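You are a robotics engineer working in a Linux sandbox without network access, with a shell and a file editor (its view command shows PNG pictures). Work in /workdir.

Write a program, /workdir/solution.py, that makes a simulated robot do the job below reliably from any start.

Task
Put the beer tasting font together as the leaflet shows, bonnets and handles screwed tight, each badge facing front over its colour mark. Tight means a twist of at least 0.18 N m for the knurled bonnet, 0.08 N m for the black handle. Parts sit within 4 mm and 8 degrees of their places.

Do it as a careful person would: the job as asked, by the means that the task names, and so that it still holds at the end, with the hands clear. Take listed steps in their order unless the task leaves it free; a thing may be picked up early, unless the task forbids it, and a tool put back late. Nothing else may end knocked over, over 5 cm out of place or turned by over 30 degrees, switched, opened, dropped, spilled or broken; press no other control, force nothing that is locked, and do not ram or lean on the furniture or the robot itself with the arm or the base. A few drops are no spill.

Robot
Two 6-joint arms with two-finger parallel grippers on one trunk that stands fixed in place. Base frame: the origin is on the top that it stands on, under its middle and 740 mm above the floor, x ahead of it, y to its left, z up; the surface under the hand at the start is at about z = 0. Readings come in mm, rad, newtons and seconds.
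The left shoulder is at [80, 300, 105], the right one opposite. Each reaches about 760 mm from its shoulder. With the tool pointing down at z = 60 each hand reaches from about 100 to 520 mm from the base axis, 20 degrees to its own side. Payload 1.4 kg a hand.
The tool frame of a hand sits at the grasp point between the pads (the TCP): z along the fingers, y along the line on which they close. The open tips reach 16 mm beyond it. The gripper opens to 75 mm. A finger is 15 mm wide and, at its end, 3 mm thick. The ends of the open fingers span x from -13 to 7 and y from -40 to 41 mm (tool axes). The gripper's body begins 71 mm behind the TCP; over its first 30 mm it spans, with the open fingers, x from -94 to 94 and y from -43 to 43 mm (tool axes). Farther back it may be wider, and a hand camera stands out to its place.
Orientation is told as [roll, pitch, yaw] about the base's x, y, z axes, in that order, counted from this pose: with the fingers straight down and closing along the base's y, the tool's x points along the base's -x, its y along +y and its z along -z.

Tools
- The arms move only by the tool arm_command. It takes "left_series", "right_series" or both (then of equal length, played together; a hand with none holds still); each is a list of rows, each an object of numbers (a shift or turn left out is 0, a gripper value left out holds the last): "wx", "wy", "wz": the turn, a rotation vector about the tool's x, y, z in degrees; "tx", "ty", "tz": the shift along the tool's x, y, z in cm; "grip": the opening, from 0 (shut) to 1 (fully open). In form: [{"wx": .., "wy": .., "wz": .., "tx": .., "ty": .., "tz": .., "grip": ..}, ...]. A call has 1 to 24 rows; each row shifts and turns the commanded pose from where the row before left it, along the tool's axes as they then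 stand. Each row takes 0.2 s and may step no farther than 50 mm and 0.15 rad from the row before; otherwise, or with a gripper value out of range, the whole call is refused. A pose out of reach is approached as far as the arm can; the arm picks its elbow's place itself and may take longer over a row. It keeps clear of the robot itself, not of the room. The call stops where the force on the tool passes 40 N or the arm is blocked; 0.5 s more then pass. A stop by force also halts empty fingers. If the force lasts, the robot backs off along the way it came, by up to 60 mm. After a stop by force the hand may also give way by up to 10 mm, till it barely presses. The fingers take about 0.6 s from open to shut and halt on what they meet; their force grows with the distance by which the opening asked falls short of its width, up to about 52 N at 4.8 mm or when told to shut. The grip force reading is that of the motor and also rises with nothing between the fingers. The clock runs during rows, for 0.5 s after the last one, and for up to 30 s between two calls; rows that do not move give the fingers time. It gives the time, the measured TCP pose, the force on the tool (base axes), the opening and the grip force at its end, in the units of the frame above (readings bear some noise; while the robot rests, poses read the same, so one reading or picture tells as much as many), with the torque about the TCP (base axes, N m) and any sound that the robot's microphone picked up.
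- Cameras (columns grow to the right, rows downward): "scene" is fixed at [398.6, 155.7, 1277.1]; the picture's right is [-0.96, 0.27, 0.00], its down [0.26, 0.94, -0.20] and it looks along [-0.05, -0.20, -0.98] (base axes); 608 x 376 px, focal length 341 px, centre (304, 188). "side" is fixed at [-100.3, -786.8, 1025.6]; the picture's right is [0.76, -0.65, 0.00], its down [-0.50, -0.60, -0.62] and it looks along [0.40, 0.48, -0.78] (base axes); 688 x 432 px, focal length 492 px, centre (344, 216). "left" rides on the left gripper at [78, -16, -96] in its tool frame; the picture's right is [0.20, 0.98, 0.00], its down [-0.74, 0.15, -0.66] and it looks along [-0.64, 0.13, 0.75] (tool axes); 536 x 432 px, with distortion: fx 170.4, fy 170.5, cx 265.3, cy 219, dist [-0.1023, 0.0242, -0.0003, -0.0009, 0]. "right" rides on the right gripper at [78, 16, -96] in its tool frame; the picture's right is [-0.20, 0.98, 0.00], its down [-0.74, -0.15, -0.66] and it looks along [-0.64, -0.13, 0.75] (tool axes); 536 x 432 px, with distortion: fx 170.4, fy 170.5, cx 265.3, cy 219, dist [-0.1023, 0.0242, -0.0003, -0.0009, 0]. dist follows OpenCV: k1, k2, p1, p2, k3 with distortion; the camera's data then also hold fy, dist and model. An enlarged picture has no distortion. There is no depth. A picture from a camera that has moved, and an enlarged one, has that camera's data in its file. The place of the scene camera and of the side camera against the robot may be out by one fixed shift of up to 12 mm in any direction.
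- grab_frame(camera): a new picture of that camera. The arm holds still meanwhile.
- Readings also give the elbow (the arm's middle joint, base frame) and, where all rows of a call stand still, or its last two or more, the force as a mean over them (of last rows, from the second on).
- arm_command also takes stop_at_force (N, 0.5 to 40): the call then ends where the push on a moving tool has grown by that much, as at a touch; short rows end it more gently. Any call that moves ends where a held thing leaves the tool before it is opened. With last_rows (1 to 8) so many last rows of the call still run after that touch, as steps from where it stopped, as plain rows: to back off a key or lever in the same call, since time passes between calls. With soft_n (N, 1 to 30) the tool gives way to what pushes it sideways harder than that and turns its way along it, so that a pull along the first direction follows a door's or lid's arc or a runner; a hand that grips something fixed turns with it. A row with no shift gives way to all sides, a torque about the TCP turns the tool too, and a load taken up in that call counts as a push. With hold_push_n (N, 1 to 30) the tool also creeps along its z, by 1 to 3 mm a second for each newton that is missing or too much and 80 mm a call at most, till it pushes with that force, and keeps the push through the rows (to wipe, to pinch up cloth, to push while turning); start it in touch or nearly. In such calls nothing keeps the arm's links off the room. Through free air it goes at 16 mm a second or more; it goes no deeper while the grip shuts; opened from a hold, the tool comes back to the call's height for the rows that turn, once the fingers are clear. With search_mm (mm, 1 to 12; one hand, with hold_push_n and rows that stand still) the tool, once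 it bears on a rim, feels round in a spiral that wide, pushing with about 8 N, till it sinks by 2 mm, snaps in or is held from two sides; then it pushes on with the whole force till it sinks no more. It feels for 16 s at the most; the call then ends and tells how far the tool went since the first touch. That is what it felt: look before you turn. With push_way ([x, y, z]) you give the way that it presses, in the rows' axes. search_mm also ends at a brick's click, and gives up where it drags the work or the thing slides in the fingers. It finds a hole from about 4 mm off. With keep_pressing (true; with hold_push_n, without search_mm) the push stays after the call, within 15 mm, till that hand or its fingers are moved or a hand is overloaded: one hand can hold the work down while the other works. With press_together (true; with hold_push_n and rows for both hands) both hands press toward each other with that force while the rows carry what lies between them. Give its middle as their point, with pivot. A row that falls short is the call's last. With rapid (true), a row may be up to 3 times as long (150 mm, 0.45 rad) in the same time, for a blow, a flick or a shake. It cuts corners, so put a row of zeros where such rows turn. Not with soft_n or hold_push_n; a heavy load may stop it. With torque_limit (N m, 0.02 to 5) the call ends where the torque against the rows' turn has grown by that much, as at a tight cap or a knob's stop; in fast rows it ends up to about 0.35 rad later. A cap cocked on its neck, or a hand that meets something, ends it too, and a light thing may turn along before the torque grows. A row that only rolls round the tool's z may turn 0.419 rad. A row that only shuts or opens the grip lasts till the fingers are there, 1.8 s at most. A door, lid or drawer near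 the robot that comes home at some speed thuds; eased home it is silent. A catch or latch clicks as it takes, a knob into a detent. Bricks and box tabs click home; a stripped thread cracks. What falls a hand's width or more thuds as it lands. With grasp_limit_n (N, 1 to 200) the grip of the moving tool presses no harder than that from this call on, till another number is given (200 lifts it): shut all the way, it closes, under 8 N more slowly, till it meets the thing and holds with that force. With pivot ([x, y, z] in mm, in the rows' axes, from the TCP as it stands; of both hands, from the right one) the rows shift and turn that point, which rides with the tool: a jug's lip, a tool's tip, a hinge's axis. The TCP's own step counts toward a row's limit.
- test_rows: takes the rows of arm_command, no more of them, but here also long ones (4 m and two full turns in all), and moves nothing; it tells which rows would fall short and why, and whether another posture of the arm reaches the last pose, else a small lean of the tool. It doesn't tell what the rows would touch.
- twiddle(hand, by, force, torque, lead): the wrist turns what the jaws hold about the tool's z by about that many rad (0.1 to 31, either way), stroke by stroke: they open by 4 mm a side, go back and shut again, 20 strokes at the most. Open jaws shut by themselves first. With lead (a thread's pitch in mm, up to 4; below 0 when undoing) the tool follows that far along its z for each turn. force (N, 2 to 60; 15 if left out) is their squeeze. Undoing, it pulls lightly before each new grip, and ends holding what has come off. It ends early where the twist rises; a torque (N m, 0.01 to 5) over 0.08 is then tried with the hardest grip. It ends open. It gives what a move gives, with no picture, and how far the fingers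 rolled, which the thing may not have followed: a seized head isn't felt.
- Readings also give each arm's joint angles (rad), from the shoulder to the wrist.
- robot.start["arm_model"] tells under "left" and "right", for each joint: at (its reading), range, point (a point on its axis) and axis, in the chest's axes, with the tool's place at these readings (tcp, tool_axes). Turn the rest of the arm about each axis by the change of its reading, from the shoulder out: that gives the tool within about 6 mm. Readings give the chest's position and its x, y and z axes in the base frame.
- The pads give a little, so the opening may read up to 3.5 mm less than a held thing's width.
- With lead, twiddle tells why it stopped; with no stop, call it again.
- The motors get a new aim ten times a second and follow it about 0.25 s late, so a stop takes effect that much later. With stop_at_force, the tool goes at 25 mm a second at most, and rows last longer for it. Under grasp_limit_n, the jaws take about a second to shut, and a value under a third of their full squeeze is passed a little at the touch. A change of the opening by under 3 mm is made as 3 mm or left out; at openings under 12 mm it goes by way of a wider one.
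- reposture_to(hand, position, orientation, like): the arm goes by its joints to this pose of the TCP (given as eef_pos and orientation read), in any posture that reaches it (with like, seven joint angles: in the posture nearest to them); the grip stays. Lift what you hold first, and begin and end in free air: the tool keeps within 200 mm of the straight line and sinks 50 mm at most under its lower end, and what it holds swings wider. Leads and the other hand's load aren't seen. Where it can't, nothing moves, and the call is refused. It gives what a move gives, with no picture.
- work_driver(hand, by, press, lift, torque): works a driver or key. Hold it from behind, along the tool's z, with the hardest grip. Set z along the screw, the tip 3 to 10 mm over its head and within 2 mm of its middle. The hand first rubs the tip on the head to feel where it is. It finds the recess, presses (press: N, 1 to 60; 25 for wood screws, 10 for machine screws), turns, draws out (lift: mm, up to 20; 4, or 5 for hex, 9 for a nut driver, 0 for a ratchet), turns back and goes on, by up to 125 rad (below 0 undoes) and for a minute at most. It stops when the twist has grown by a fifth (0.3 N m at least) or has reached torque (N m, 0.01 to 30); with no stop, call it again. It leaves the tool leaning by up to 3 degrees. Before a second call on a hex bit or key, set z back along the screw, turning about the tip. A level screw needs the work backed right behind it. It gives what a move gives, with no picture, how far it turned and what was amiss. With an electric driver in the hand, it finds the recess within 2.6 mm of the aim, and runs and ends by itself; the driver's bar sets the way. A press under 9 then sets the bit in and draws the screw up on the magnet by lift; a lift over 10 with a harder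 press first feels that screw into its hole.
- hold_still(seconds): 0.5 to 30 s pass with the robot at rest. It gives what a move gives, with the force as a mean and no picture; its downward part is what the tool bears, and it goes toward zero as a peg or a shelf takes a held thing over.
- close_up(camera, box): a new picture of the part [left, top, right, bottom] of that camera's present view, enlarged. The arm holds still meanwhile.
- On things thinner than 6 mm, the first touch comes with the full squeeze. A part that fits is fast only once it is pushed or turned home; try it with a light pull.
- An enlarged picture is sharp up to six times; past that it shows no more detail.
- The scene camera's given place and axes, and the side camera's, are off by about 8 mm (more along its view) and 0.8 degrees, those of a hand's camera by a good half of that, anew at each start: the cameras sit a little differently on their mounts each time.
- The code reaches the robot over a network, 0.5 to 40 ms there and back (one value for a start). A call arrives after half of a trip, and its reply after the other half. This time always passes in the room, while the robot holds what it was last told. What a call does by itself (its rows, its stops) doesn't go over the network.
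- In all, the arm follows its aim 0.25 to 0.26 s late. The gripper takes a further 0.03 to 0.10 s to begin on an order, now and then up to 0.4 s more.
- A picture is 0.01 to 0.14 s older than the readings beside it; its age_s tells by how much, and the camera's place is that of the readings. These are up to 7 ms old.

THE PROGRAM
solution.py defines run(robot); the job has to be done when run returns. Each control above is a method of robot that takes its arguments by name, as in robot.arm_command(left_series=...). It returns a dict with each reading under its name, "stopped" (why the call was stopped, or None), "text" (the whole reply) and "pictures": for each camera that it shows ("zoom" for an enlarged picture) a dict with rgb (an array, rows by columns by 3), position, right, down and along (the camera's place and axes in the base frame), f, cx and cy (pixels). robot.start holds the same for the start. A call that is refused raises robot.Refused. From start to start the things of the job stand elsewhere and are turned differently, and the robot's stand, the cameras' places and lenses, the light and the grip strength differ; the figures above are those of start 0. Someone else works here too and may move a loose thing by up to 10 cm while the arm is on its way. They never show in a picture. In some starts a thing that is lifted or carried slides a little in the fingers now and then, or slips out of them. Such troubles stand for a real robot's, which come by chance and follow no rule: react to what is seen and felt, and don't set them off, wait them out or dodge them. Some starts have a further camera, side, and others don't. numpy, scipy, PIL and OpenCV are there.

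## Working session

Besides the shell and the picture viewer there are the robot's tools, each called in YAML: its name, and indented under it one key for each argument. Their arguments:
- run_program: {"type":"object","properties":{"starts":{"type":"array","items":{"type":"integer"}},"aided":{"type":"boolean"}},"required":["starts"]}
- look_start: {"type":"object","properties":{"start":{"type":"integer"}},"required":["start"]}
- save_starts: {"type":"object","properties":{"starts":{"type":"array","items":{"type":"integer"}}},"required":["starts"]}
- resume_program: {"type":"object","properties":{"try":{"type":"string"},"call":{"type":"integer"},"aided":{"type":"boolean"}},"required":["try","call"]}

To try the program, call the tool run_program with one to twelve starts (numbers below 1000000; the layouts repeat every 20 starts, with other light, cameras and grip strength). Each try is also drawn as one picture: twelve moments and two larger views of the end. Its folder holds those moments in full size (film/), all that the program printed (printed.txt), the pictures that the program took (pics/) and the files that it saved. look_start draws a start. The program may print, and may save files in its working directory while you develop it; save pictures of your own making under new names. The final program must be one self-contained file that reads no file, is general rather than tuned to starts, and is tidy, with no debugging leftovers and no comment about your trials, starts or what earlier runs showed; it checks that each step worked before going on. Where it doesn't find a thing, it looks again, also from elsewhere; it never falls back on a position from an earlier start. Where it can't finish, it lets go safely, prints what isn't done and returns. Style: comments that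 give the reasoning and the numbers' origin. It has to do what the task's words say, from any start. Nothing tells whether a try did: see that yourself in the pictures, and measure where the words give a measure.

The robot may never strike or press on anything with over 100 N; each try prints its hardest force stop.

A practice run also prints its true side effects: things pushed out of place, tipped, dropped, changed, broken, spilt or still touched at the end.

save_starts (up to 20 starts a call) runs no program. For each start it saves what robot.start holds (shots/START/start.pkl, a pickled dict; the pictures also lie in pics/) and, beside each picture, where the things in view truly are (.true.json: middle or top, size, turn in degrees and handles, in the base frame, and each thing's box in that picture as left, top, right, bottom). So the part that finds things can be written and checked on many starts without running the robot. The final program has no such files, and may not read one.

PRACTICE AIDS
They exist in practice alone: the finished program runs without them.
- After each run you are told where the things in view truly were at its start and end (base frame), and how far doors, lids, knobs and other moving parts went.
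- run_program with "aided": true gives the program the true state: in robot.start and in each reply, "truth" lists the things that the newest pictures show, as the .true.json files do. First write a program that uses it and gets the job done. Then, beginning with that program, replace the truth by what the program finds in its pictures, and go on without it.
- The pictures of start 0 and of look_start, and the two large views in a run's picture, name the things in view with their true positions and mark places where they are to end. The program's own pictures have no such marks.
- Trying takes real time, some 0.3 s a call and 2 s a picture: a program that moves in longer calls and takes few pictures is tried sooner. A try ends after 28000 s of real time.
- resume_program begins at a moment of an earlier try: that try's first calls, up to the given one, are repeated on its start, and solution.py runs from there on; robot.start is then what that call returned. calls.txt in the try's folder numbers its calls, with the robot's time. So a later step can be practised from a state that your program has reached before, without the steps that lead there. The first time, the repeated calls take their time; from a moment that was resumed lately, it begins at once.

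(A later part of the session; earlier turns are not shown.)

View /tmp/a.png

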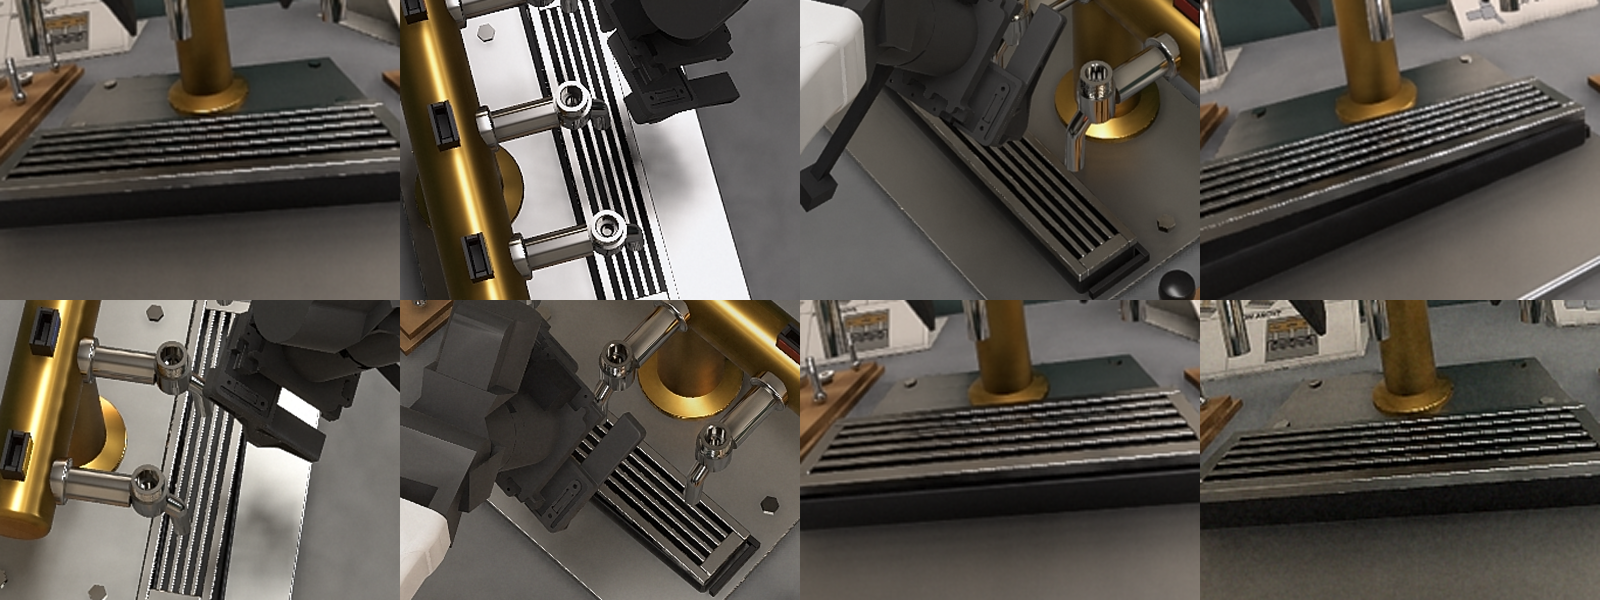

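```bash
cd /workdir && ls && wc -l src/* && cat mk && ls dev && cat src/a_geom.py src/b_vision.py
```

```text
__pycache__
dev
lg
mk
par
pics
runs
shots
solution.py
src
start0
v
vf
   179 src/a_geom.py
   407 src/b_vision.py
    84 src/c_models.py
   137 src/d_hand.py
   279 src/e_arm.py
   125 src/f_bench.py
   164 src/g_find.py
   189 src/g_hunt.py
    96 src/h_plan.py
   229 src/i_skills.py
   197 src/j_job.py
  2086 total
#!/bin/sh
cd /workdir; cat src/*.py dev/harness.py "$@" > solution.py; python -m py_compile solution.py
ba.py
ba4.pkl
base.py
coll.py
e1.py
e10.py
e11.py
e12.py
e2.py
e3.py
e4.py
e5.py
e6.py
e7.py
e8.py
e9.py
ed.py
eng.py
fit.py
fix1.pkl
font1.pkl
font2.pkl
font3.pkl
fontm.py
harness.py
lay.py
m0.pkl
mounts.pkl
off.py
p1.py
p2.py
p3.py
p4.py
p5.py
pm.py
pre.py
pre2.py
raw.pkl
t1.py
t10.py
t11.py
t12.py
t13.py
t14.py
t15.py
t16.py
t17.py
t18.py
t19.py
t2.py
t3.py
t4.py
t5.py
t6.py
t7.py
t8.py
t9.py
util.py
views.pkl
x.py
import itertools
import math

import cv2
import numpy as np
from scipy.spatial import ConvexHull
from scipy.spatial.transform import Rotation

DEG = math.pi / 180
X, Y, Z = np.eye(3)


class Failed(Exception):
    """A step could not be done; the message says which."""


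class Lost(Failed):
    """The part is not where it was believed to be, and has to be looked for."""


# ======================================================================== geometry
# Poses are 4 x 4 matrices in mm. A twist is a shift followed by a rotation vector.

def pose(R=np.eye(3), p=(0, 0, 0)):
    T = np.eye(4)
    T[:3, :3], T[:3, 3] = R, p
    return T


def shift(x=0., y=0., z=0.):
    return pose(p=(x, y, z))


def rotation(vector):
    return cv2.Rodrigues(np.asarray(vector, float))[0]


def turn(axis, angle):
    return pose(rotation(np.asarray(axis) * angle))


def rotvec(R):
    sine = np.array([R[2, 1] - R[1, 2], R[0, 2] - R[2, 0], R[1, 0] - R[0, 1]]) / 2
    size, cosine = np.linalg.norm(sine), (R[0, 0] + R[1, 1] + R[2, 2] - 1) / 2
    if size < 1e-6:
        return sine if cosine > 0 else cv2.Rodrigues(np.array(R[:3, :3]))[0].ravel()
    return sine * math.atan2(size, cosine) / size


def twist(x):
    return pose(rotation(x[3:]), x[:3])


def untwist(T):
    return np.r_[T[:3, 3], rotvec(T)]


def inv(T):
    return pose(T[:3, :3].T, -T[:3, :3].T @ T[:3, 3])


def apply(T, points):
    return np.asarray(points, float) @ T[:3, :3].T + T[:3, 3]


def adjoint(T):
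    """Carries a small twist from the frame T into the frame that T is given in."""
    A = np.kron(np.eye(2), T[:3, :3])
    A[:3, 3:] = np.cross(T[:3, 3], T[:3, :3].T).T
    return A


def unit(v):
    v = np.asarray(v, float)
    return v / np.maximum(np.linalg.norm(v, axis=-1, keepdims=True), 1e-12)


def across(u):
    a = unit(np.cross(u, Y if abs(u[1]) < .9 else X))
    return a, np.cross(u, a)


def flat(x, y, yaw=0., z=0.):
    return shift(x, y, z) @ turn(Z, yaw)


def yaw_of(T):
    return math.atan2(T[1, 0], T[0, 0])


def lean_of(T):
    return math.acos(np.clip(T[2, 2], -1, 1))


def between(A, B, share):
    return pose(A[:3, :3] @ rotation(share * rotvec(inv(A) @ B)),
                A[:3, 3] + share * (B[:3, 3] - A[:3, 3]))


def apart(A, B):
    """Distance and angle between two poses."""
    return np.linalg.norm(A[:3, 3] - B[:3, 3]), np.linalg.norm(rotvec(inv(A) @ B))


def spread(*sigmas):
    return np.diag(np.square(np.hstack(sigmas)))


def lattice(*axes):
    """All combinations of steps; an axis is (reach, step), or 0 to stay put."""
    steps = [np.arange(-round(a[0] / a[1]), round(a[0] / a[1]) + 1) * a[1] if a else [0.]
             for a in axes]
    return np.stack(np.meshgrid(*steps, indexing='ij'), -1).reshape(-1, len(axes)).astype(float)


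# ======================================================================== kinematics
# Link lengths and joint ranges are those of robot.start["arm_model"], in a chain that
# points straight up at zero: yaw, three pitch joints, a sideways joint and the roll.

SIDE = {'left': 1, 'right': -1}
FINGERS_DOWN = pose(np.diag([-1., 1., -1.]))
JOINT_AXES = np.array([Z, Y, Y, Y, X, Z])
LINKS = np.array([[20, 0, 0], [0, 0, 264], [-60, 0, 245], [0, 0, 74], [0, 0, 0], [44, 0, 166.3]])
# The elbow's lower bound keeps the arm 0.25 rad short of stretched, where it is unsteady.
JOINT_RANGE = np.array([[-2.5, 2.5], [-1.536, 2.059], [.49, 3.054],
                        [-1.536, 1.536], [-1.536, 1.536], [-2.059, 2.059]])

JOINT_LEVERS = np.array([480, 480, 380, 240, 170, 100])     # mm that the hand moves per rad

def arm_base(hand):
    return np.array([60., 300. * SIDE[hand], 105.])


def pointing(position, heading=0., tilt=0.):
    """Tool pose with the fingers swung up from straight down by tilt, toward heading."""
    return flat(*position[:2], heading, position[2]) @ turn(Y, -tilt) @ FINGERS_DOWN


def chain(hand, q):
    """A point on each joint's axis, the axes, and the tool's pose."""
    R, p, points, axes = np.eye(3), arm_base(hand), [], []
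    for angle, axis, link in zip(q, JOINT_AXES, LINKS):
        points.append(p)
        axes.append(R @ axis)
        R = R @ rotation(axis * angle)
        p = p + R @ link
    return np.array(points), np.array(axes), pose(R, p)


def solve_joints(hand, T):
    """Elbow-up joint angles for a tool pose; out of reach, the elbow comes out straight."""
    R = T[:3, :3]
    wrist = T[:3, 3] - R @ LINKS[5] - arm_base(hand)
    q0 = math.atan2(wrist[1], wrist[0])
    R = rotation(-q0 * Z) @ R
    q4 = -math.asin(min(max(R[1, 2], -1), 1))
    pitch = math.atan2(R[0, 2], R[2, 2]) % (2 * math.pi)
    rest = rotation(-q4 * X) @ rotation(-pitch * Y) @ R
    out = math.hypot(wrist[0], wrist[1]) - LINKS[0, 0] - LINKS[3, 2] * math.sin(pitch)
    up = wrist[2] - LINKS[3, 2] * math.cos(pitch)
    upper, fore = LINKS[1, 2], math.hypot(LINKS[2, 0], LINKS[2, 2])
    bend = math.acos(min(max((out ** 2 + up ** 2 - upper ** 2 - fore ** 2) / (2 * upper * fore), -1), 1))
    q1 = math.atan2(out, up) - math.atan2(fore * math.sin(bend), upper + fore * math.cos(bend))
    q2 = bend + math.atan2(-LINKS[2, 0], LINKS[2, 2])
    return np.array([q0, q1, q2, pitch - q1 - q2, q4, math.atan2(rest[1, 0], rest[0, 0])])


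def joint_room(q):
    """How far (rad) the joint nearest to an end of its range is from it."""
    return min((q - JOINT_RANGE[:, 0]).min(), (JOINT_RANGE[:, 1] - q).min())


def gravity_torques(points, axes, T):
    """Rough load on each joint (N m), from masses guessed by the links' sizes."""
    centres = np.array([(points[1] + points[2]) / 2, (points[2] + points[3]) / 2, points[4],
                        points[4] + 35 * axes[5], apply(T, [-40, 0, -90])])
    weights = np.triu(np.ones((6, 5)), -1) * [1.2, .9, .45, .4, .65] * 9.81e-3
    arms = centres[None] - points[:, None]
    return (weights * (arms[..., 0] * axes[:, None, 1] - arms[..., 1] * axes[:, None, 0])).sum(1)


# ======================================================================== solids
# Things are modelled by a few solids. Each can list the edges that it shows to an eye, tell
# which sight lines it blocks, and give its distance from points. Its "look" weighs red, green
# and blue so that the sum rises from the background to the solid; ANY takes any contrast.

ANY, DARK, WHITE, WARM = (0., 0., 0.), (-1 / 3,) * 3, (0., 0., 1.), (1., 0., -1.)
FLAT_END, NO_END = 'flat', None


def samples(length, gap):
    count = int(np.clip(length / gap, 1, 120))
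    return (np.arange(count) + .5) / count


class Solid:
    """edges() yields points, tangent, outward direction and the number of faces seen there:
    one on an outline, two on a crease. A weight of 0 marks a solid that is not looked for."""

    def __init__(self, look=ANY, weight=1.):
        self.look, self.weight = look, weight

    def hides(self, eye, sights):
        return np.zeros(len(sights), bool)

    def distance(self, points):
        return np.full(len(points), np.inf)


class Hull(Solid):
    """The convex hull of some corners, grown by a margin. It only blocks the view."""

    def __init__(self, corners, margin=0.):
        super().__init__(weight=0)
        planes = np.unique(ConvexHull(corners).equations.round(5), axis=0)
        self.normals, self.offsets = planes[:, :3], planes[:, 3] - margin

    def hides(self, eye, sights):
        rate = sights @ self.normals.T
        t = -(self.normals @ eye + self.offsets) / np.where(rate == 0, 1e-9, rate)
        return np.where(rate < 0, t, 0).max(1) < np.where(rate >= 0, t, 1).min(1).clip(max=1)

    def distance(self, points):
        return (points @ self.normals.T + self.offsets).max(1)


class Box(Solid):
    """With face (an outward normal), only the rim of that face is looked for."""

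    def __init__(self, corner, opposite, look=ANY, weight=1., face=None):
        super().__init__(look, weight)
        self.lo, self.hi = np.minimum(corner, opposite) * 1., np.maximum(corner, opposite) * 1.
        self.face = face

    def edges(self, eye, gap):
        for a, sb, sc in itertools.product(range(3), (-1, 1), (-1, 1)):
            along, n1, n2 = np.eye(3)[[a, a - 1, a - 2]] * [[1], [sb], [sc]]
            if self.face is not None and (n1 + n2) @ self.face < .5:
                continue
            start, length = np.where(n1 + n2 > 0, self.hi, self.lo), (self.hi - self.lo)[a]
            points = start + np.outer(samples(length, gap(start + along * length / 2)) * length, along)
            if self.face is None:
                yield points, along, n1 + n2, int((eye - start) @ n1 > 0) + int((eye - start) @ n2 > 0)
            else:
                yield points, along, n1 + n2 - self.face, int((eye - start) @ self.face > 0)

    def hides(self, eye, sights):
        sights = np.where(sights == 0, 1e-9, sights)
        a, b = (self.lo - eye) / sights, (self.hi - eye) / sights
        return np.minimum(a, b).max(1).clip(min=0) < np.maximum(a, b).min(1).clip(max=1)

    def distance(self, points):
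        d = np.maximum(self.lo - points, points - self.hi)
        return np.linalg.norm(np.maximum(d, 0), axis=1) + np.minimum(d.max(1), 0)


class Rod(Solid):
    """A cylinder or cone from a to b. An end is FLAT_END, NO_END (its rim is not looked for)
    or, on a rounded shape, the slope (radius per length) of the cone that carries on."""

    def __init__(self, a, b, r0, r1=None, look=ANY, weight=1., ends=(FLAT_END, FLAT_END), sides=True):
        super().__init__(look, weight)
        self.a, self.b = np.array(a, float), np.array(b, float)
        self.length, self.axis = np.linalg.norm(self.b - self.a), unit(self.b - self.a)
        self.r0, self.r1, self.ends, self.sides = r0, r0 if r1 is None else r1, ends, sides
        self.slope, self.plane = (self.r1 - r0) / self.length, np.array(across(self.axis))

    def edges(self, eye, gap):
        u = self.axis
        for end, centre, r, way in zip(self.ends, (self.a, self.b), (self.r0, self.r1), (-1, 1)):
            if end is not NO_END:
                radial, tangent = circle(self.plane, r, gap(centre))
                points = centre + r * radial
                this = unit(radial - self.slope * u)
                beyond = way * u if end == FLAT_END else unit(radial - end * u)
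                faces = (((eye - points) * this).sum(1) > 0) * 1 + (((eye - points) * beyond).sum(1) > 0)
                yield points, tangent, this + beyond, faces if end == FLAT_END else faces % 2
        height = (eye - self.a) @ u
        out = eye - self.a - height * u
        cosine = (self.r0 + self.slope * height) / max(np.linalg.norm(out), 1e-6)
        if self.sides and abs(cosine) < 1:
            for way in (-1, 1):
                radial = cosine * unit(out) + way * math.sqrt(1 - cosine ** 2) * (unit(out) @ self.plane[0] * self.plane[1] - unit(out) @ self.plane[1] * self.plane[0])
                along, t = u + self.slope * radial, samples(self.length, gap((self.a + self.b) / 2))
                yield self.a + self.r0 * radial + np.outer(t * self.length, along), unit(along), radial, 1

    def hides(self, eye, sights):
        height, rise = (eye - self.a) @ self.axis, sights @ self.axis
        out, drift = self.plane @ (eye - self.a), sights @ self.plane.T
        ends = np.array([[-height], [self.length - height]]) / np.where(rise == 0, 1e-9, rise)
        t0, t1 = ends.min(0).clip(min=0), ends.max(0).clip(max=1)
        r = self.r0 + self.slope * height - .3
        a = (drift ** 2).sum(1) - (self.slope * rise) ** 2
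        b, c = drift @ out - r * self.slope * rise, out @ out - r * r
        t = np.array([t0, t1, np.clip(-b / np.where(a == 0, 1e-9, a), t0, t1)])
        return (t0 < t1) & (((a * t + 2 * b) * t + c).min(0) < 0)

    def distance(self, points):
        height = (points - self.a) @ self.axis
        out = (np.linalg.norm((points - self.a) @ self.plane.T, axis=1)
               - self.r0 - self.slope * np.clip(height, 0, self.length))
        height = np.maximum(-height, height - self.length)
        return np.hypot(np.maximum(out, 0), np.maximum(height, 0)) + np.minimum(np.maximum(out, height), 0)


class Ball(Solid):
    def __init__(self, centre, r, look=ANY, weight=1.):
        super().__init__(look, weight)
        self.centre, self.r = np.array(centre, float), r

    def edges(self, eye, gap):
        u, cosine = unit(eye - self.centre), min(self.r / np.linalg.norm(eye - self.centre), .99)
        radial, tangent = circle(np.array(across(u)), self.r, gap(self.centre))
        yield self.centre + self.r * (cosine * u + math.sqrt(1 - cosine ** 2) * radial), tangent, radial, 1

    def hides(self, eye, sights):
        t = np.clip(sights @ (self.centre - eye) / (sights ** 2).sum(1), 0, 1)
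        return np.linalg.norm(eye + t[:, None] * sights - self.centre, axis=1) < self.r - .3

    def distance(self, points):
        return np.linalg.norm(points - self.centre, axis=1) - self.r


class Ring(Solid):
    """The rim of a round patch or hole on a face with this normal."""

    def __init__(self, centre, normal, r, look=ANY, weight=1.):
        super().__init__(look, weight)
        self.centre, self.normal, self.r = np.array(centre, float), normal, r

    def edges(self, eye, gap):
        radial, tangent = circle(np.array(across(self.normal)), self.r, gap(self.centre))
        yield self.centre + self.r * radial, tangent, radial, int((eye - self.centre) @ self.normal > 0)


class Line(Solid):
    def __init__(self, a, b, outward, look=ANY, weight=1.):
        super().__init__(look, weight)
        self.a, self.b, self.outward = np.array(a, float), np.array(b, float), np.array(outward, float)

    def edges(self, eye, gap):
        t = samples(np.linalg.norm(self.b - self.a), gap((self.a + self.b) / 2))
        yield self.a + np.outer(t, self.b - self.a), unit(self.b - self.a), self.outward, 1


def circle(plane, r, gap):
    t = samples(2 * math.pi * r, gap) * 2 * math.pi
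    cos, sin = np.cos(t), np.sin(t)
    return np.column_stack([cos, sin]) @ plane, np.column_stack([-sin, cos]) @ plane


def upright(x, y, z0, z1, r0, r1=None, **how):
    return Rod((x, y, z0), (x, y, z1), r0, r1, **how)


def turned(profile, **how):
    """A rounded convex shape about z, from (height, radius) pairs, flat on top."""
    slopes = [(b[1] - a[1]) / (b[0] - a[0]) for a, b in zip(profile, profile[1:])]
    return [upright(0, 0, a[0], b[0], a[1], b[1], ends=(NO_END, end), **how)
            for a, b, end in zip(profile, profile[1:], slopes[1:] + [-99.])]


class Thing:
    """Solids with a pose T, all within radius of the point middle (in the thing's axes).
    doubt is the covariance of the twist by which T may be wrong."""

    kind = board = None

    def __init__(self, name, solids, middle, radius, T=None):
        self.name, self.solids, self.middle, self.radius, self.T = name, solids, middle, radius, T
        self.doubt = np.zeros((6, 6))

    def centre(self):
        return apply(self.T, self.middle)

    def distance(self, points):
        local = apply(inv(self.T), points)
        return np.min([solid.distance(local) for solid in self.solids], 0)

    def hides(self, eye, sights):
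        hidden = np.zeros(len(sights), bool)
        near = np.flatnonzero(Ball(self.centre(), self.radius).hides(eye, sights))
        if len(near):
            eye, sights = apply(inv(self.T), eye), sights[near] @ self.T[:3, :3]
            hidden[near] = np.any([s.hides(eye, sights) for s in self.solids], 0)
        return hidden


# ======================================================================== edge fitting

class Picture:
    """A picture with its lens and the pose C of its camera (x right, y down, z ahead)."""

    def __init__(self, data, C=None):
        self.rgb, self.f, self.dist = data['rgb'], data['f'], data.get('dist')
        self.scale = np.array([data['f'], data.get('fy') or data['f']])
        # The given centre counts from the picture's corner, arrays from the first pixel's middle.
        self.centre = np.array([data['cx'], data['cy']]) - .5
        self.size = np.array(self.rgb.shape[1::-1])
        axes = np.column_stack([data['right'], data['down'], data['along']])
        self.C = pose(rotation(rotvec(axes)), data['position']) if C is None else C
        self.cache = {}

    def pixels(self, points):
        """Pixels of points that are given in the camera's axes."""
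        xy = points[..., :2] / np.maximum(points[..., 2:], 1e-3)
        if self.dist is not None:
            k1, k2, p1, p2, k3 = self.dist
            r2 = np.minimum((xy ** 2).sum(-1, keepdims=True), 6.)
            xy = xy * (1 + r2 * (k1 + r2 * (k2 + r2 * k3)) + 2 * xy @ [[p2], [p1]]) + r2 * [p2, p1]
        return self.centre + self.scale * xy

    def shows(self, points, border=3):
        uv = self.pixels(points)
        return (((uv > border) & (uv < self.size - 1 - border)).all(-1)
                & (np.hypot(points[..., 0], points[..., 1]) < 2.4 * points[..., 2]))

    def blurred(self, sigma):
        if sigma not in self.cache:
            self.cache[sigma] = cv2.GaussianBlur(self.rgb.astype(np.float32), (0, 0), sigma)
        return self.cache[sigma]

    def gradients(self, sigma):
        """Colour gradients relative to the brightness, so that the light does not matter."""
        if ('gradients', sigma) not in self.cache:
            image = self.blurred(sigma)
            gain = sigma / (image.mean(2, keepdims=True) + 30)
            self.cache['gradients', sigma] = np.stack([np.gradient(image, axis=k) * gain for k in (1, 0)], 2)
        return self.cache['gradients', sigma]


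FINE_REACH = 4.     # mrad: half a millimetre at the fingers, about how true the models are
# Columns of a table of edge points.
POINT, TANGENT, OUTWARD, LOOK, WEIGHT, SOLID = slice(0, 3), slice(3, 6), slice(6, 9), slice(9, 12), 12, 13


def seen_edges(picture, solids, T, blockers=(), spacing=5):
    """Edge points, spacing pixels apart, that solids at the pose T show in the picture."""
    to_camera = inv(picture.C) @ T
    eye, tables = inv(to_camera)[:3, 3], [np.zeros((0, 14))]

    def gap(point):
        return spacing * math.dist(point, eye) / picture.f

    for k, solid in enumerate(solids):
        for points, tangent, outward, faces in solid.edges(eye, gap) if solid.weight else ():
            e = np.zeros((len(points), 14))
            e[:, POINT], e[:, TANGENT], e[:, OUTWARD], e[:, WEIGHT], e[:, SOLID] = points, tangent, outward, faces, k
            e[e[:, WEIGHT] == 1, LOOK] = solid.look
            e[:, WEIGHT] = solid.weight * np.array([0, 1, .5])[e[:, WEIGHT].astype(int)]
            tables.append(e)
    e = np.concatenate(tables)
    e = e[(e[:, WEIGHT] > 0) & picture.shows(apply(to_camera, e[:, POINT]))]
    # Sight lines stop 0.6 mm short, or a face that merely ends at an edge would hide it.
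    sights = e[:, POINT] - eye - .6 * unit(e[:, POINT] - eye)
    hidden = np.zeros(len(e), bool)
    for k, solid in enumerate(solids):
        hidden |= solid.hides(eye, sights) & (e[:, SOLID] != k)
    for thing in blockers:
        hidden |= thing.hides(picture.C[:3, 3], sights @ T[:3, :3].T)
    return e[~hidden]


def edge_pixels(picture, e, to_camera):
    """Pixel, inward normal and tangent of each edge point."""
    uv, ahead, outside = (picture.pixels(apply(to_camera, e[:, POINT] + .2 * step))
                          for step in (0, e[:, TANGENT], e[:, OUTWARD]))
    tangent = unit(ahead - uv)
    normal = tangent[:, ::-1] * [-1, 1]
    return uv, normal * np.where((normal * (outside - uv)).sum(1) > 0, -1, 1)[:, None], tangent


def edge_rates(picture, e, to_camera, uv, normal):
    """Pixels that each edge point moves along its normal, per unit of a twist of the model."""
    moved = picture.pixels(apply(to_camera, e[:, None, POINT] + .01 * np.eye(3)))
    rate = ((moved - uv[:, None]) * normal[:, None]).sum(2) / .01
    return np.hstack([rate, np.cross(e[:, POINT], rate)])


def edge_candidates(picture, uv, normal, tangent, look, reach):
    """Offset along the normal and relative contrast of the three best edges near each point."""
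    step, image = max(.5, reach / 16), picture.blurred(round(max(.7, reach / 8), 1))
    d = np.arange(-reach - 2 * step, reach + 2.5 * step, step)
    line = uv[:, None] + d[:, None] * normal[:, None]
    profile = sum(cv2.remap(image, (line + side * max(step, 1) * tangent[:, None]).astype(np.float32), None,
                            cv2.INTER_LINEAR, borderMode=cv2.BORDER_REPLICATE) for side in (-1.3, 0, 1.3)) / 3
    slope = (profile[:, 2:] - profile[:, :-2]) / (2 * step)
    strength = np.where(look.any(1)[:, None], (slope * look[:, None]).sum(2), np.linalg.norm(slope, axis=2) / 1.7)
    a, b, c = strength[:, :-2], strength[:, 1:-1], strength[:, 2:]
    contrast = np.where((b >= a) & (b > c), b / (profile[:, 2:-2].mean(2) + 30), 0)
    offset = d[2:-2] + step * .5 * (a - c) / np.minimum(a - 2 * b + c, -1e-6)
    best = np.argsort(-contrast, 1)[:, :3]
    return np.take_along_axis(offset, best, 1), np.take_along_axis(contrast, best, 1)


class Fit:
    """Moves a model from the pose T by the twist x that lays its edges on the pictures'.

    views pairs each picture with the model's solids, and prior is the covariance of x. reaches
    are the shrinking distances (mrad of view) within which edges are sought. hits counts the
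    edge points found and score is their share. all_round is that share with all sides of the
    outline counting alike, so that two parallel lines do not pass for a pin."""

    def __init__(self, views, T, prior, reaches, blockers=(), start=None):
        self.x = np.zeros(6) if start is None else np.array(start, float)
        self.T, self.cov = T @ twist(self.x), prior
        stiffness = np.linalg.inv(prior)
        for k, reach in enumerate(reaches):
            if k in (0, len(reaches) // 2):
                edges = [(p, seen_edges(p, solids, self.T, blockers)) for p, solids in views]
            found = [self._search(p, e, reach) for p, e in edges if len(e) > 2]
            if not found:
                self.score = self.all_round = self.hits = 0.
                return
            self._step(*map(np.concatenate, zip(*found)), stiffness)
            self.T = T @ twist(self.x)

    def _search(self, picture, e, reach):
        to_camera, reach = inv(picture.C) @ self.T, max(1.5, reach * picture.f / 1000)
        uv, normal, tangent = edge_pixels(picture, e, to_camera)
        side = np.round(np.arctan2(*normal.T) * 4 / math.pi).astype(int) % 8
        return (edge_rates(picture, e, to_camera, uv, normal), e[:, WEIGHT], np.full(len(e), reach), side,
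                *edge_candidates(picture, uv, normal, tangent, e[:, LOOK], reach))

    def _step(self, J, weight, reach, side, offsets, contrasts, stiffness):
        """Robust least squares, in which each point takes its likeliest candidate anew.
        A contrast of 0.008 is the cameras' grain; from 0.05 on an edge is plain."""
        d, rows = np.zeros(6), np.arange(len(J))
        for width in np.outer((.6, .6, .3, .3, .3, .3), reach):
            errors = offsets - (J @ d)[:, None]
            pick = (np.minimum(contrasts, .12) * np.exp(-.5 * (errors / width[:, None]) ** 2)).argmax(1)
            error, contrast = errors[rows, pick], contrasts[rows, pick] - .008
            w = weight * np.clip(contrast / .04, 0, 1) / (4 * width * (1 + (error / width) ** 2)) ** 2
            self.cov = np.linalg.inv(J.T @ (J * w[:, None]) + stiffness)
            d = self.cov @ (J.T @ (offsets[rows, pick] * w) - stiffness @ self.x)
        self.x = untwist(twist(self.x) @ twist(d))
        found = np.clip(contrast / .02, 0, 1) * np.exp(-.5 * (error / np.maximum(.7, reach / 3)) ** 2)
        self.hits = weight @ found
        self.score = self.hits / weight.sum()
        evened = weight / (np.bincount(side, weight)[side] + .03 * weight.sum())
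        self.all_round = evened @ found / evened.sum()


def search(views, T, prior, blockers=(), budget=3000, keep=3):
    """The best Fit, begun from those of many trial poses whose edges match best.

    The trials fill the prior out to 2.7 sigma, most densely where the pictures change most.
    A narrow picture joins the trials only if no wider one from its camera is there."""
    root, seen = np.linalg.cholesky(prior), []
    for picture, solids in views:
        if not any(p.C is picture.C and p.f < picture.f for p, _ in views):
            e = seen_edges(picture, solids, T, blockers)
            e = e[np.linspace(0, len(e) - 1, min(len(e), 200)).astype(int)]
            if len(e) > 4:
                uv, normal, _ = edge_pixels(picture, e, inv(picture.C) @ T)
                seen.append((picture, e, normal, edge_rates(picture, e, inv(picture.C) @ T, uv, normal)))
    if not seen:
        return Fit(views, T, prior, (FINE_REACH,), blockers)
    rates = np.concatenate([rate * 1000 / picture.f for picture, _, _, rate in seen]) @ root
    squares, ways = np.linalg.eigh(rates.T @ rates / len(rates))
    motion, step = np.sqrt(squares.clip(min=1e-9)), max(3., 1500 / max(p.f for p, *_ in seen))
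    while np.prod(2 * np.floor(2.7 * motion / step) + 1) > 2 * budget:
        step *= 1.1
    trials = lattice(*[(math.floor(2.7 * m / step), 1) for m in motion])
    trials = trials[np.linalg.norm(trials * step / motion, axis=1) < 2.9]
    twists = (trials * step / motion) @ (root @ ways).T
    scores = sum(edge_scores(*view[:3], T, twists, step) for view in seen)
    reaches, fits = np.geomspace(2.5 * step, FINE_REACH, 6), []
    while len(fits) < keep and np.isfinite(scores.max()):
        fits.append(Fit(views, T, prior, reaches, blockers, twists[scores.argmax()]))
        scores[np.abs(trials - trials[scores.argmax()]).max(1) < 2] = -np.inf
    return max(fits, key=lambda fit: fit.hits)


def edge_scores(picture, e, normal, T, twists, step):
    """For each twist, the contrast across the edge points, in a picture blurred to the step."""
    gradients = picture.gradients(round(max(1., .7 * step * picture.f / 1000), 1))
    scores = []
    for some in np.array_split(twists, len(twists) // 1000 + 1):
        moved = e[:, POINT] @ Rotation.from_rotvec(some[:, 3:]).as_matrix().transpose(0, 2, 1) + some[:, None, :3]
        uv = picture.pixels(apply(inv(picture.C) @ T, moved)).round().astype(int)
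        inside = uv.clip(0, picture.size - 1)
        slope = np.einsum('hnij,ni->hnj', gradients[inside[..., 1], inside[..., 0]], normal)
        strength = np.where(e[:, LOOK].any(1), (slope * e[:, LOOK]).sum(2), .5 * np.abs(slope.mean(2)))
        scores.append((strength.clip(-.03, .1) * (inside == uv).all(2)) @ e[:, WEIGHT])
    return np.concatenate(scores)
```

```bash
cd /workdir && cat src/c_models.py src/d_hand.py
```

```text
# ======================================================================== the things
# Sizes come from fitting these solids to hand-camera pictures from many sides.
# The font's origin is on the table under its column; x points from the taps to the column.

TAP_X, TAP_PITCH, TAP_TOP, SOCKET_TOP = -89.9, 95., 197.7, 214.7
PLATE_TOP, FENCE_X, TRAY_X, BOARD_TOP = 8.2, -81.2, -109.2, 10.
BRIGHT = (1 / 3,) * 3
COLOURS = {'yellow': (0., 1., -1.), 'blue': (-1., 0., 1.), 'red': (1., -1., 0.)}


def font_model():
    solids = [Box((-194.4, -149, 0), (52.9, 149, PLATE_TOP), weight=.5),
              Box((FENCE_X, -141.8, PLATE_TOP), (-75.9, 141.8, 17.3), DARK),
              upright(0, 0, 22, 169.9, 27.2, look=WARM, ends=(NO_END, NO_END)),
              upright(0, 0, PLATE_TOP, 13.2, 43.4, look=WARM, weight=.5, sides=False),
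              Rod((0, -132, 169.9), (0, 132, 169.9), 26.4, look=WARM)]
    solids += [Box((-132.5, s * 136.75, PLATE_TOP), (FENCE_X, s * 141.8, 17.3), DARK) for s in (-1, 1)]
    for y in (TAP_PITCH, 0, -TAP_PITCH):
        solids += [Box((-7.45, y - 14.45, 192), (7.45, y + 14.45, SOCKET_TOP), DARK),
                   Box((-7.75, y - 12.15, 200.6), (-7.45, y + 12.15, 212.1), BRIGHT, face=-X),
                   upright(TAP_X, y, 184, TAP_TOP, 11.05, ends=(NO_END, FLAT_END)),
                   upright(TAP_X, y, 154, 184, 13.5, ends=(NO_END, NO_END)),
                   Rod((TAP_X, y, 166.2), (-33, y, 166.2), 7.9, weight=.5, ends=(NO_END, NO_END)),
                   Rod((-33, y, 166.2), (-15, y, 166.2), 15, weight=0),
                   upright(-111.5, y, 112, 141, 6, weight=.5, ends=(FLAT_END, NO_END)),
                   Rod((-111.5, y, 141), (-100, y, 160.7), 6, weight=.3, ends=(NO_END, NO_END))]
    return Thing('font', solids, (-70, 0, 100), 230)


def parts_board_model():
    solids = [Box((-109.2, -64.2, 0), (109.2, 64.2, BOARD_TOP), WARM), Box((-100, -60, BOARD_TOP), (100, -30, 21.2))]
    solids += [upright(x, 0, BOARD_TOP, 18, 7.2, look=DARK, weight=.3, ends=(NO_END, NO_END)) for x in (-75, 0, 75)]
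    return Thing('parts board', solids, (0, 0, 10), 130)


def handle_board_model():
    solids = [Box((-109.4, -64.4, 0), (109.4, 64.4, BOARD_TOP), WARM)]
    solids += [Box((x - 7.55, -42.35, BOARD_TOP), (x + 7.55, -13.65, 25.8)) for x in (-75, 0, 75)]
    return Thing('handle board', solids, (0, 0, 10), 130)


def leaflet_model(width):
    """A card, 297 mm high, that leans back by 30 degrees on a stand. It faces -x."""
    corners = np.array([(0, 1, 0), (0, -1, 0), (148, -1, 257), (148, 1, 257)]) * [1, width / 2, 1]
    rim = [Line(a, b, (a + b) / 2 - corners.mean(0), BRIGHT) for a, b in zip(corners, np.roll(corners, 1, 0))]
    return Thing('leaflet', rim + [Hull(np.vstack([corners, corners[:2] + 200 * X]), -1)], (90, 0, 110), 290)


def part_model(kind, colour=None):
    """A part's origin is the middle of its foot. A badge faces -x; tray and grid lie along x."""
    if kind == 'pin':
        # Chrome mirrors its surroundings along the outline, so the rims count for more.
        foot = dict(ends=(FLAT_END, NO_END))
        solids = [upright(0, 0, 0, 14, 3, **foot), Ball((0, 0, 19.7), 6.8, weight=.7),
                  upright(0, 0, 25.4, 50, 3.9, weight=.7, **foot), upright(0, 0, 50, 64.3, 3.95, **foot),
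                  upright(0, 0, 64.3, 66, 3.95, 2.9, weight=2.)]
    elif kind == 'washer':
        solids = [upright(0, 0, 0, 5, 10.45, look=WHITE), Ring((0, 0, 5), Z, 4.8, (0., 0., -1.), .5)]
    elif kind == 'bonnet':
        solids = [upright(0, 0, 0, 15.9, 15.6), Ring((0, 0, 15.9), Z, 4.8, DARK), Ring((0, 0, 0), -Z, 11.5)]
    elif kind == 'handle':
        solids = [upright(0, 0, 0, 15.7, 9.2, look=WARM)]
        solids += turned([(15.7, 9.2), (64.5, 13.25), (71, 12.05), (74.3, 5)], look=DARK)
    elif kind == 'badge':
        ink = {'yellow': DARK, None: ANY}.get(colour, BRIGHT)
        solids = [Rod((-.2, 0, 47), (4, 0, 47), 29, look=DARK, ends=(NO_END, FLAT_END)),
                  Rod((-3.6, 0, 47), (-.2, 0, 47), 28.8, look=COLOURS.get(colour, ANY)),
                  Ring((-3.6, 0, 47), -X, 25.3, ink), Box((-3.5, -11, 0), (3.5, 11, 20), DARK, .5)]
    elif kind == 'tray':
        solids = [Box((-134.5, -27.7, 0), (134.5, 27.7, 21.5), DARK)]
    else:
        solids = [Box((-134.8, -27.8, 6.2), (134.8, 27.8, 13.8)), Box((-125.5, -20.3, 13.8), (125.5, 20.3, 13.81), DARK, face=Z)]
    height, radius = {'pin': (66, 35), 'washer': (5, 12), 'bonnet': (16, 19), 'handle': (75, 40),
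                      'badge': (76, 42), 'tray': (22, 140), 'grid': (14, 140)}[kind]
    part = Thing(f'{colour} {kind}' if colour else kind, solids, (0, 0, height / 2), radius)
    part.kind, part.colour, part.height = kind, colour, height
    return part


# Where the parts belong on their boards: kind, y and z. They come in threes, 75 mm apart in x.
STORED = {'parts board': (('pin', -45, BOARD_TOP), ('washer', 0, 18), ('bonnet', 44.5, BOARD_TOP)),
          'handle board': (('handle', 45, BOARD_TOP), ('badge', -28, BOARD_TOP))}


# ======================================================================== the hand's shape
# Tool axes; y counts from a pad's face. Measured in pictures of the gripper: each finger is a
# triangle with a straight edge on the camera's side and a long wing on the other.

FINGER = np.array([[7, 0, 16], [-6, 0, 16], [7, 3.4, 16], [-6, 3.4, 16], [14, 0, -66],
                   [13, 26, -52], [13, 26, -70], [-50, 0, -38], [-50, 12, -38], [-50, 20, -70], [-50, 0, -70]])
WING = np.array([[x, y, z] for x, z in ((-50, -38), (-50, -70), (-90, -63), (-90, -70)) for y in (0, 14)])
PAD_CORNER = np.array([7., 0., 16.])
FULL_WIDTH = 75.


def hand_solids(width, margin):
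    fingers = [Hull((part + [0, width / 2, 0]) * [1, s, 1], margin) for part in (FINGER, WING) for s in (-1, 1)]
    return fingers + [Box((-94, -46, -64), (14, 46, -110), weight=0), upright(-44, 0, -200, -110, 38, weight=0)]


def finger_edges(width, eye):
    """The fingers' outlines as the hand's camera, at eye, sees them against the table."""
    lines = []
    for s in (-1, 1):
        def line(a, b, outward, weight=1.):
            a, b = ((np.array(p) + [0, width / 2, 0]) * [1, s, 1] for p in (a, b))
            lines.append(Line(a, b, np.array(outward) * [1, s, 1], DARK, weight))

        beside = s * eye[1] - width / 2
        line((9.7, 8.1, -18.5), (11.6, 19.45, -48), Y)
        for y in (.6, 1.1):
            line((7, y, 16), (7, y + .3, 16), Z, 2.)
        if beside < -5:
            line((7.1, 3.5, 13.5), (9.4, 6.85, -13.5), Y)
            if width > 10:
                line((-6.2, -.3, 14), (-50.5, 2.2, -38), -Y)
        elif beside > 5 and width > 10:
            line((7, -.75, 14), (15.3, 2.4, -48), -Y)
    return lines


def hand_balls(width, eye):
    """Points with radii that cover the hand and its camera, for keeping clear of things."""
    balls = []
    for z in (16, 8, 0, -10, -20, -30, -40, -50, -60, -68):
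        wing, edge = np.interp(-z, [-16, 38, 52, 63], [-6, -50, -64, -90]), np.interp(-z, [-16, 68], [7, 14])
        thick = np.interp(-z, [-16, 16, 52], [3.4, 7.5, 26])
        for x in np.linspace(wing, edge, int((edge - wing) / 11) + 2):
            outside = min(thick, np.interp(x, [-90, -50, 13], [14, 20, 26]))
            balls += [(x, s * (width / 2 + y), z, 0) for s in (-1, 1) for y in (0, outside)]
    balls += [(x, y, -84, 13) for x in np.linspace(-80, 0, 6) for y in (-31, -10, 10, 31)]
    balls += [(-44, 0, z, r) for z, r in ((-112, 34), (-140, 36), (-166, 42))]
    lens = eye + [7, 0, -9]
    balls += [(*lens, 30)] + [(*(lens + t * ([-13, 0, -122] - lens)), 14) for t in (.35, .55, .75)]
    return np.array(balls)


def find_mount(pictures, widths, nominal):
    """The camera's pose in the tool's axes, from pictures of the fingers at several openings.
    It is within 13 mm and about half a degree of the nominal one."""
    for picture in pictures:
        picture.C = nominal.copy()
    views = [(p, finger_edges(w, nominal[:3, 3])) for p, w in zip(pictures, widths)]
    fit = search(views, np.eye(4), spread([5.5] * 3, [.003] * 3))
    return inv(fit.T) @ nominal, fit.score


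# ======================================================================== the arm's errors

class Doubts:
    """The covariance of a Kalman filter over the errors of both arms and both boards."""

    SLOTS = {'left': slice(0, 30), 'right': slice(30, 60), 'parts board': slice(60, 66), 'handle board': slice(66, 72)}

    def __init__(self):
        self.cov = np.zeros((72, 72))

    def renew(self, name, cov, keep=0.):
        """Of name's errors the share keep stays, and new ones with this covariance are added."""
        shares = np.ones(72)
        shares[self.SLOTS[name]] = keep
        self.cov *= np.outer(shares, shares)
        self.cov[self.SLOTS[name], self.SLOTS[name]] += cov

    def learn(self, rate, prior, fit):
        """A fit found the twist rate @ errors + others, of covariance prior. Returns the errors."""
        gain = self.cov @ rate.T @ np.linalg.inv(prior)
        self.cov -= gain @ (prior - fit.cov) @ gain.T
        return {name: gain[slot] @ fit.x for name, slot in self.SLOTS.items()}


class Posture:
    """Where the tool truly is at given joint readings, learnt from sightings of known things.

    x holds the joints' zero errors, the base's and the tool's offsets, the joints' give under
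    gravity, and a rest that holds only near the last sighting. Together they reach 20 mm and
    6 degrees; what is left after a few sightings is about a millimetre."""

    ZERO, BASE, TOOL, GIVE, NEAR = slice(0, 6), slice(6, 12), slice(12, 18), slice(18, 24), slice(24, 30)
    NEAR_SIGMA = (.0015, .0015, .0015, .0025, .0025, .0025)
    BASE_PIVOT = shift(400, 0, 0)

    def __init__(self, hand, doubts):
        self.hand, self.doubts, self.last = hand, doubts, np.zeros(6)
        self.x = np.zeros(30)
        self.x[self.GIVE] = 0, .001, .001, .002, 0, 0
        doubts.renew(hand, spread((.015, .015, .02, .04, .04, .05), (15, 15, 8, .02, .02, .015),
                                  [1.2] * 3, [.008] * 3, (0, .001, .0015, .005, .005, 0), self.NEAR_SIGMA))

    def nearness(self, q):
        return math.exp(-((q - self.last) ** 2).sum() / .5)

    def bent(self, q):
        load = gravity_torques(*chain(self.hand, q))
        return q + self.x[self.ZERO] + load * self.x[self.GIVE] + self.nearness(q) * self.x[self.NEAR]

    def base(self):
        return self.BASE_PIVOT @ twist(self.x[self.BASE]) @ inv(self.BASE_PIVOT)

    def tool(self, q):
        return self.base() @ chain(self.hand, self.bent(q))[2] @ twist(self.x[self.TOOL])

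    def joints(self, T):
        """The readings at which the tool truly is at T."""
        q = want = solve_joints(self.hand, inv(self.base()) @ T @ inv(twist(self.x[self.TOOL])))
        for _ in range(2):
            q = q + want - self.bent(q)
        return q

    def move_to(self, q):
        """Prepares for a sighting at q. Returns the tool's world twist per unit of each error."""
        if not np.array_equal(q, self.last):
            keep = np.ones(30)
            keep[self.NEAR] = self.nearness(q)
            self.x, self.last = self.x * keep, q
            self.doubts.renew(self.hand, spread([0] * 24, self.NEAR_SIGMA) * (1.05 - keep[-1] ** 2), keep)
        points, axes, T = chain(self.hand, self.bent(q))
        J = adjoint(self.base()) @ np.hstack([np.cross(points, axes), axes]).T
        return np.hstack([J, adjoint(self.BASE_PIVOT), adjoint(self.tool(q)), J * gravity_torques(points, axes, T), J])
```

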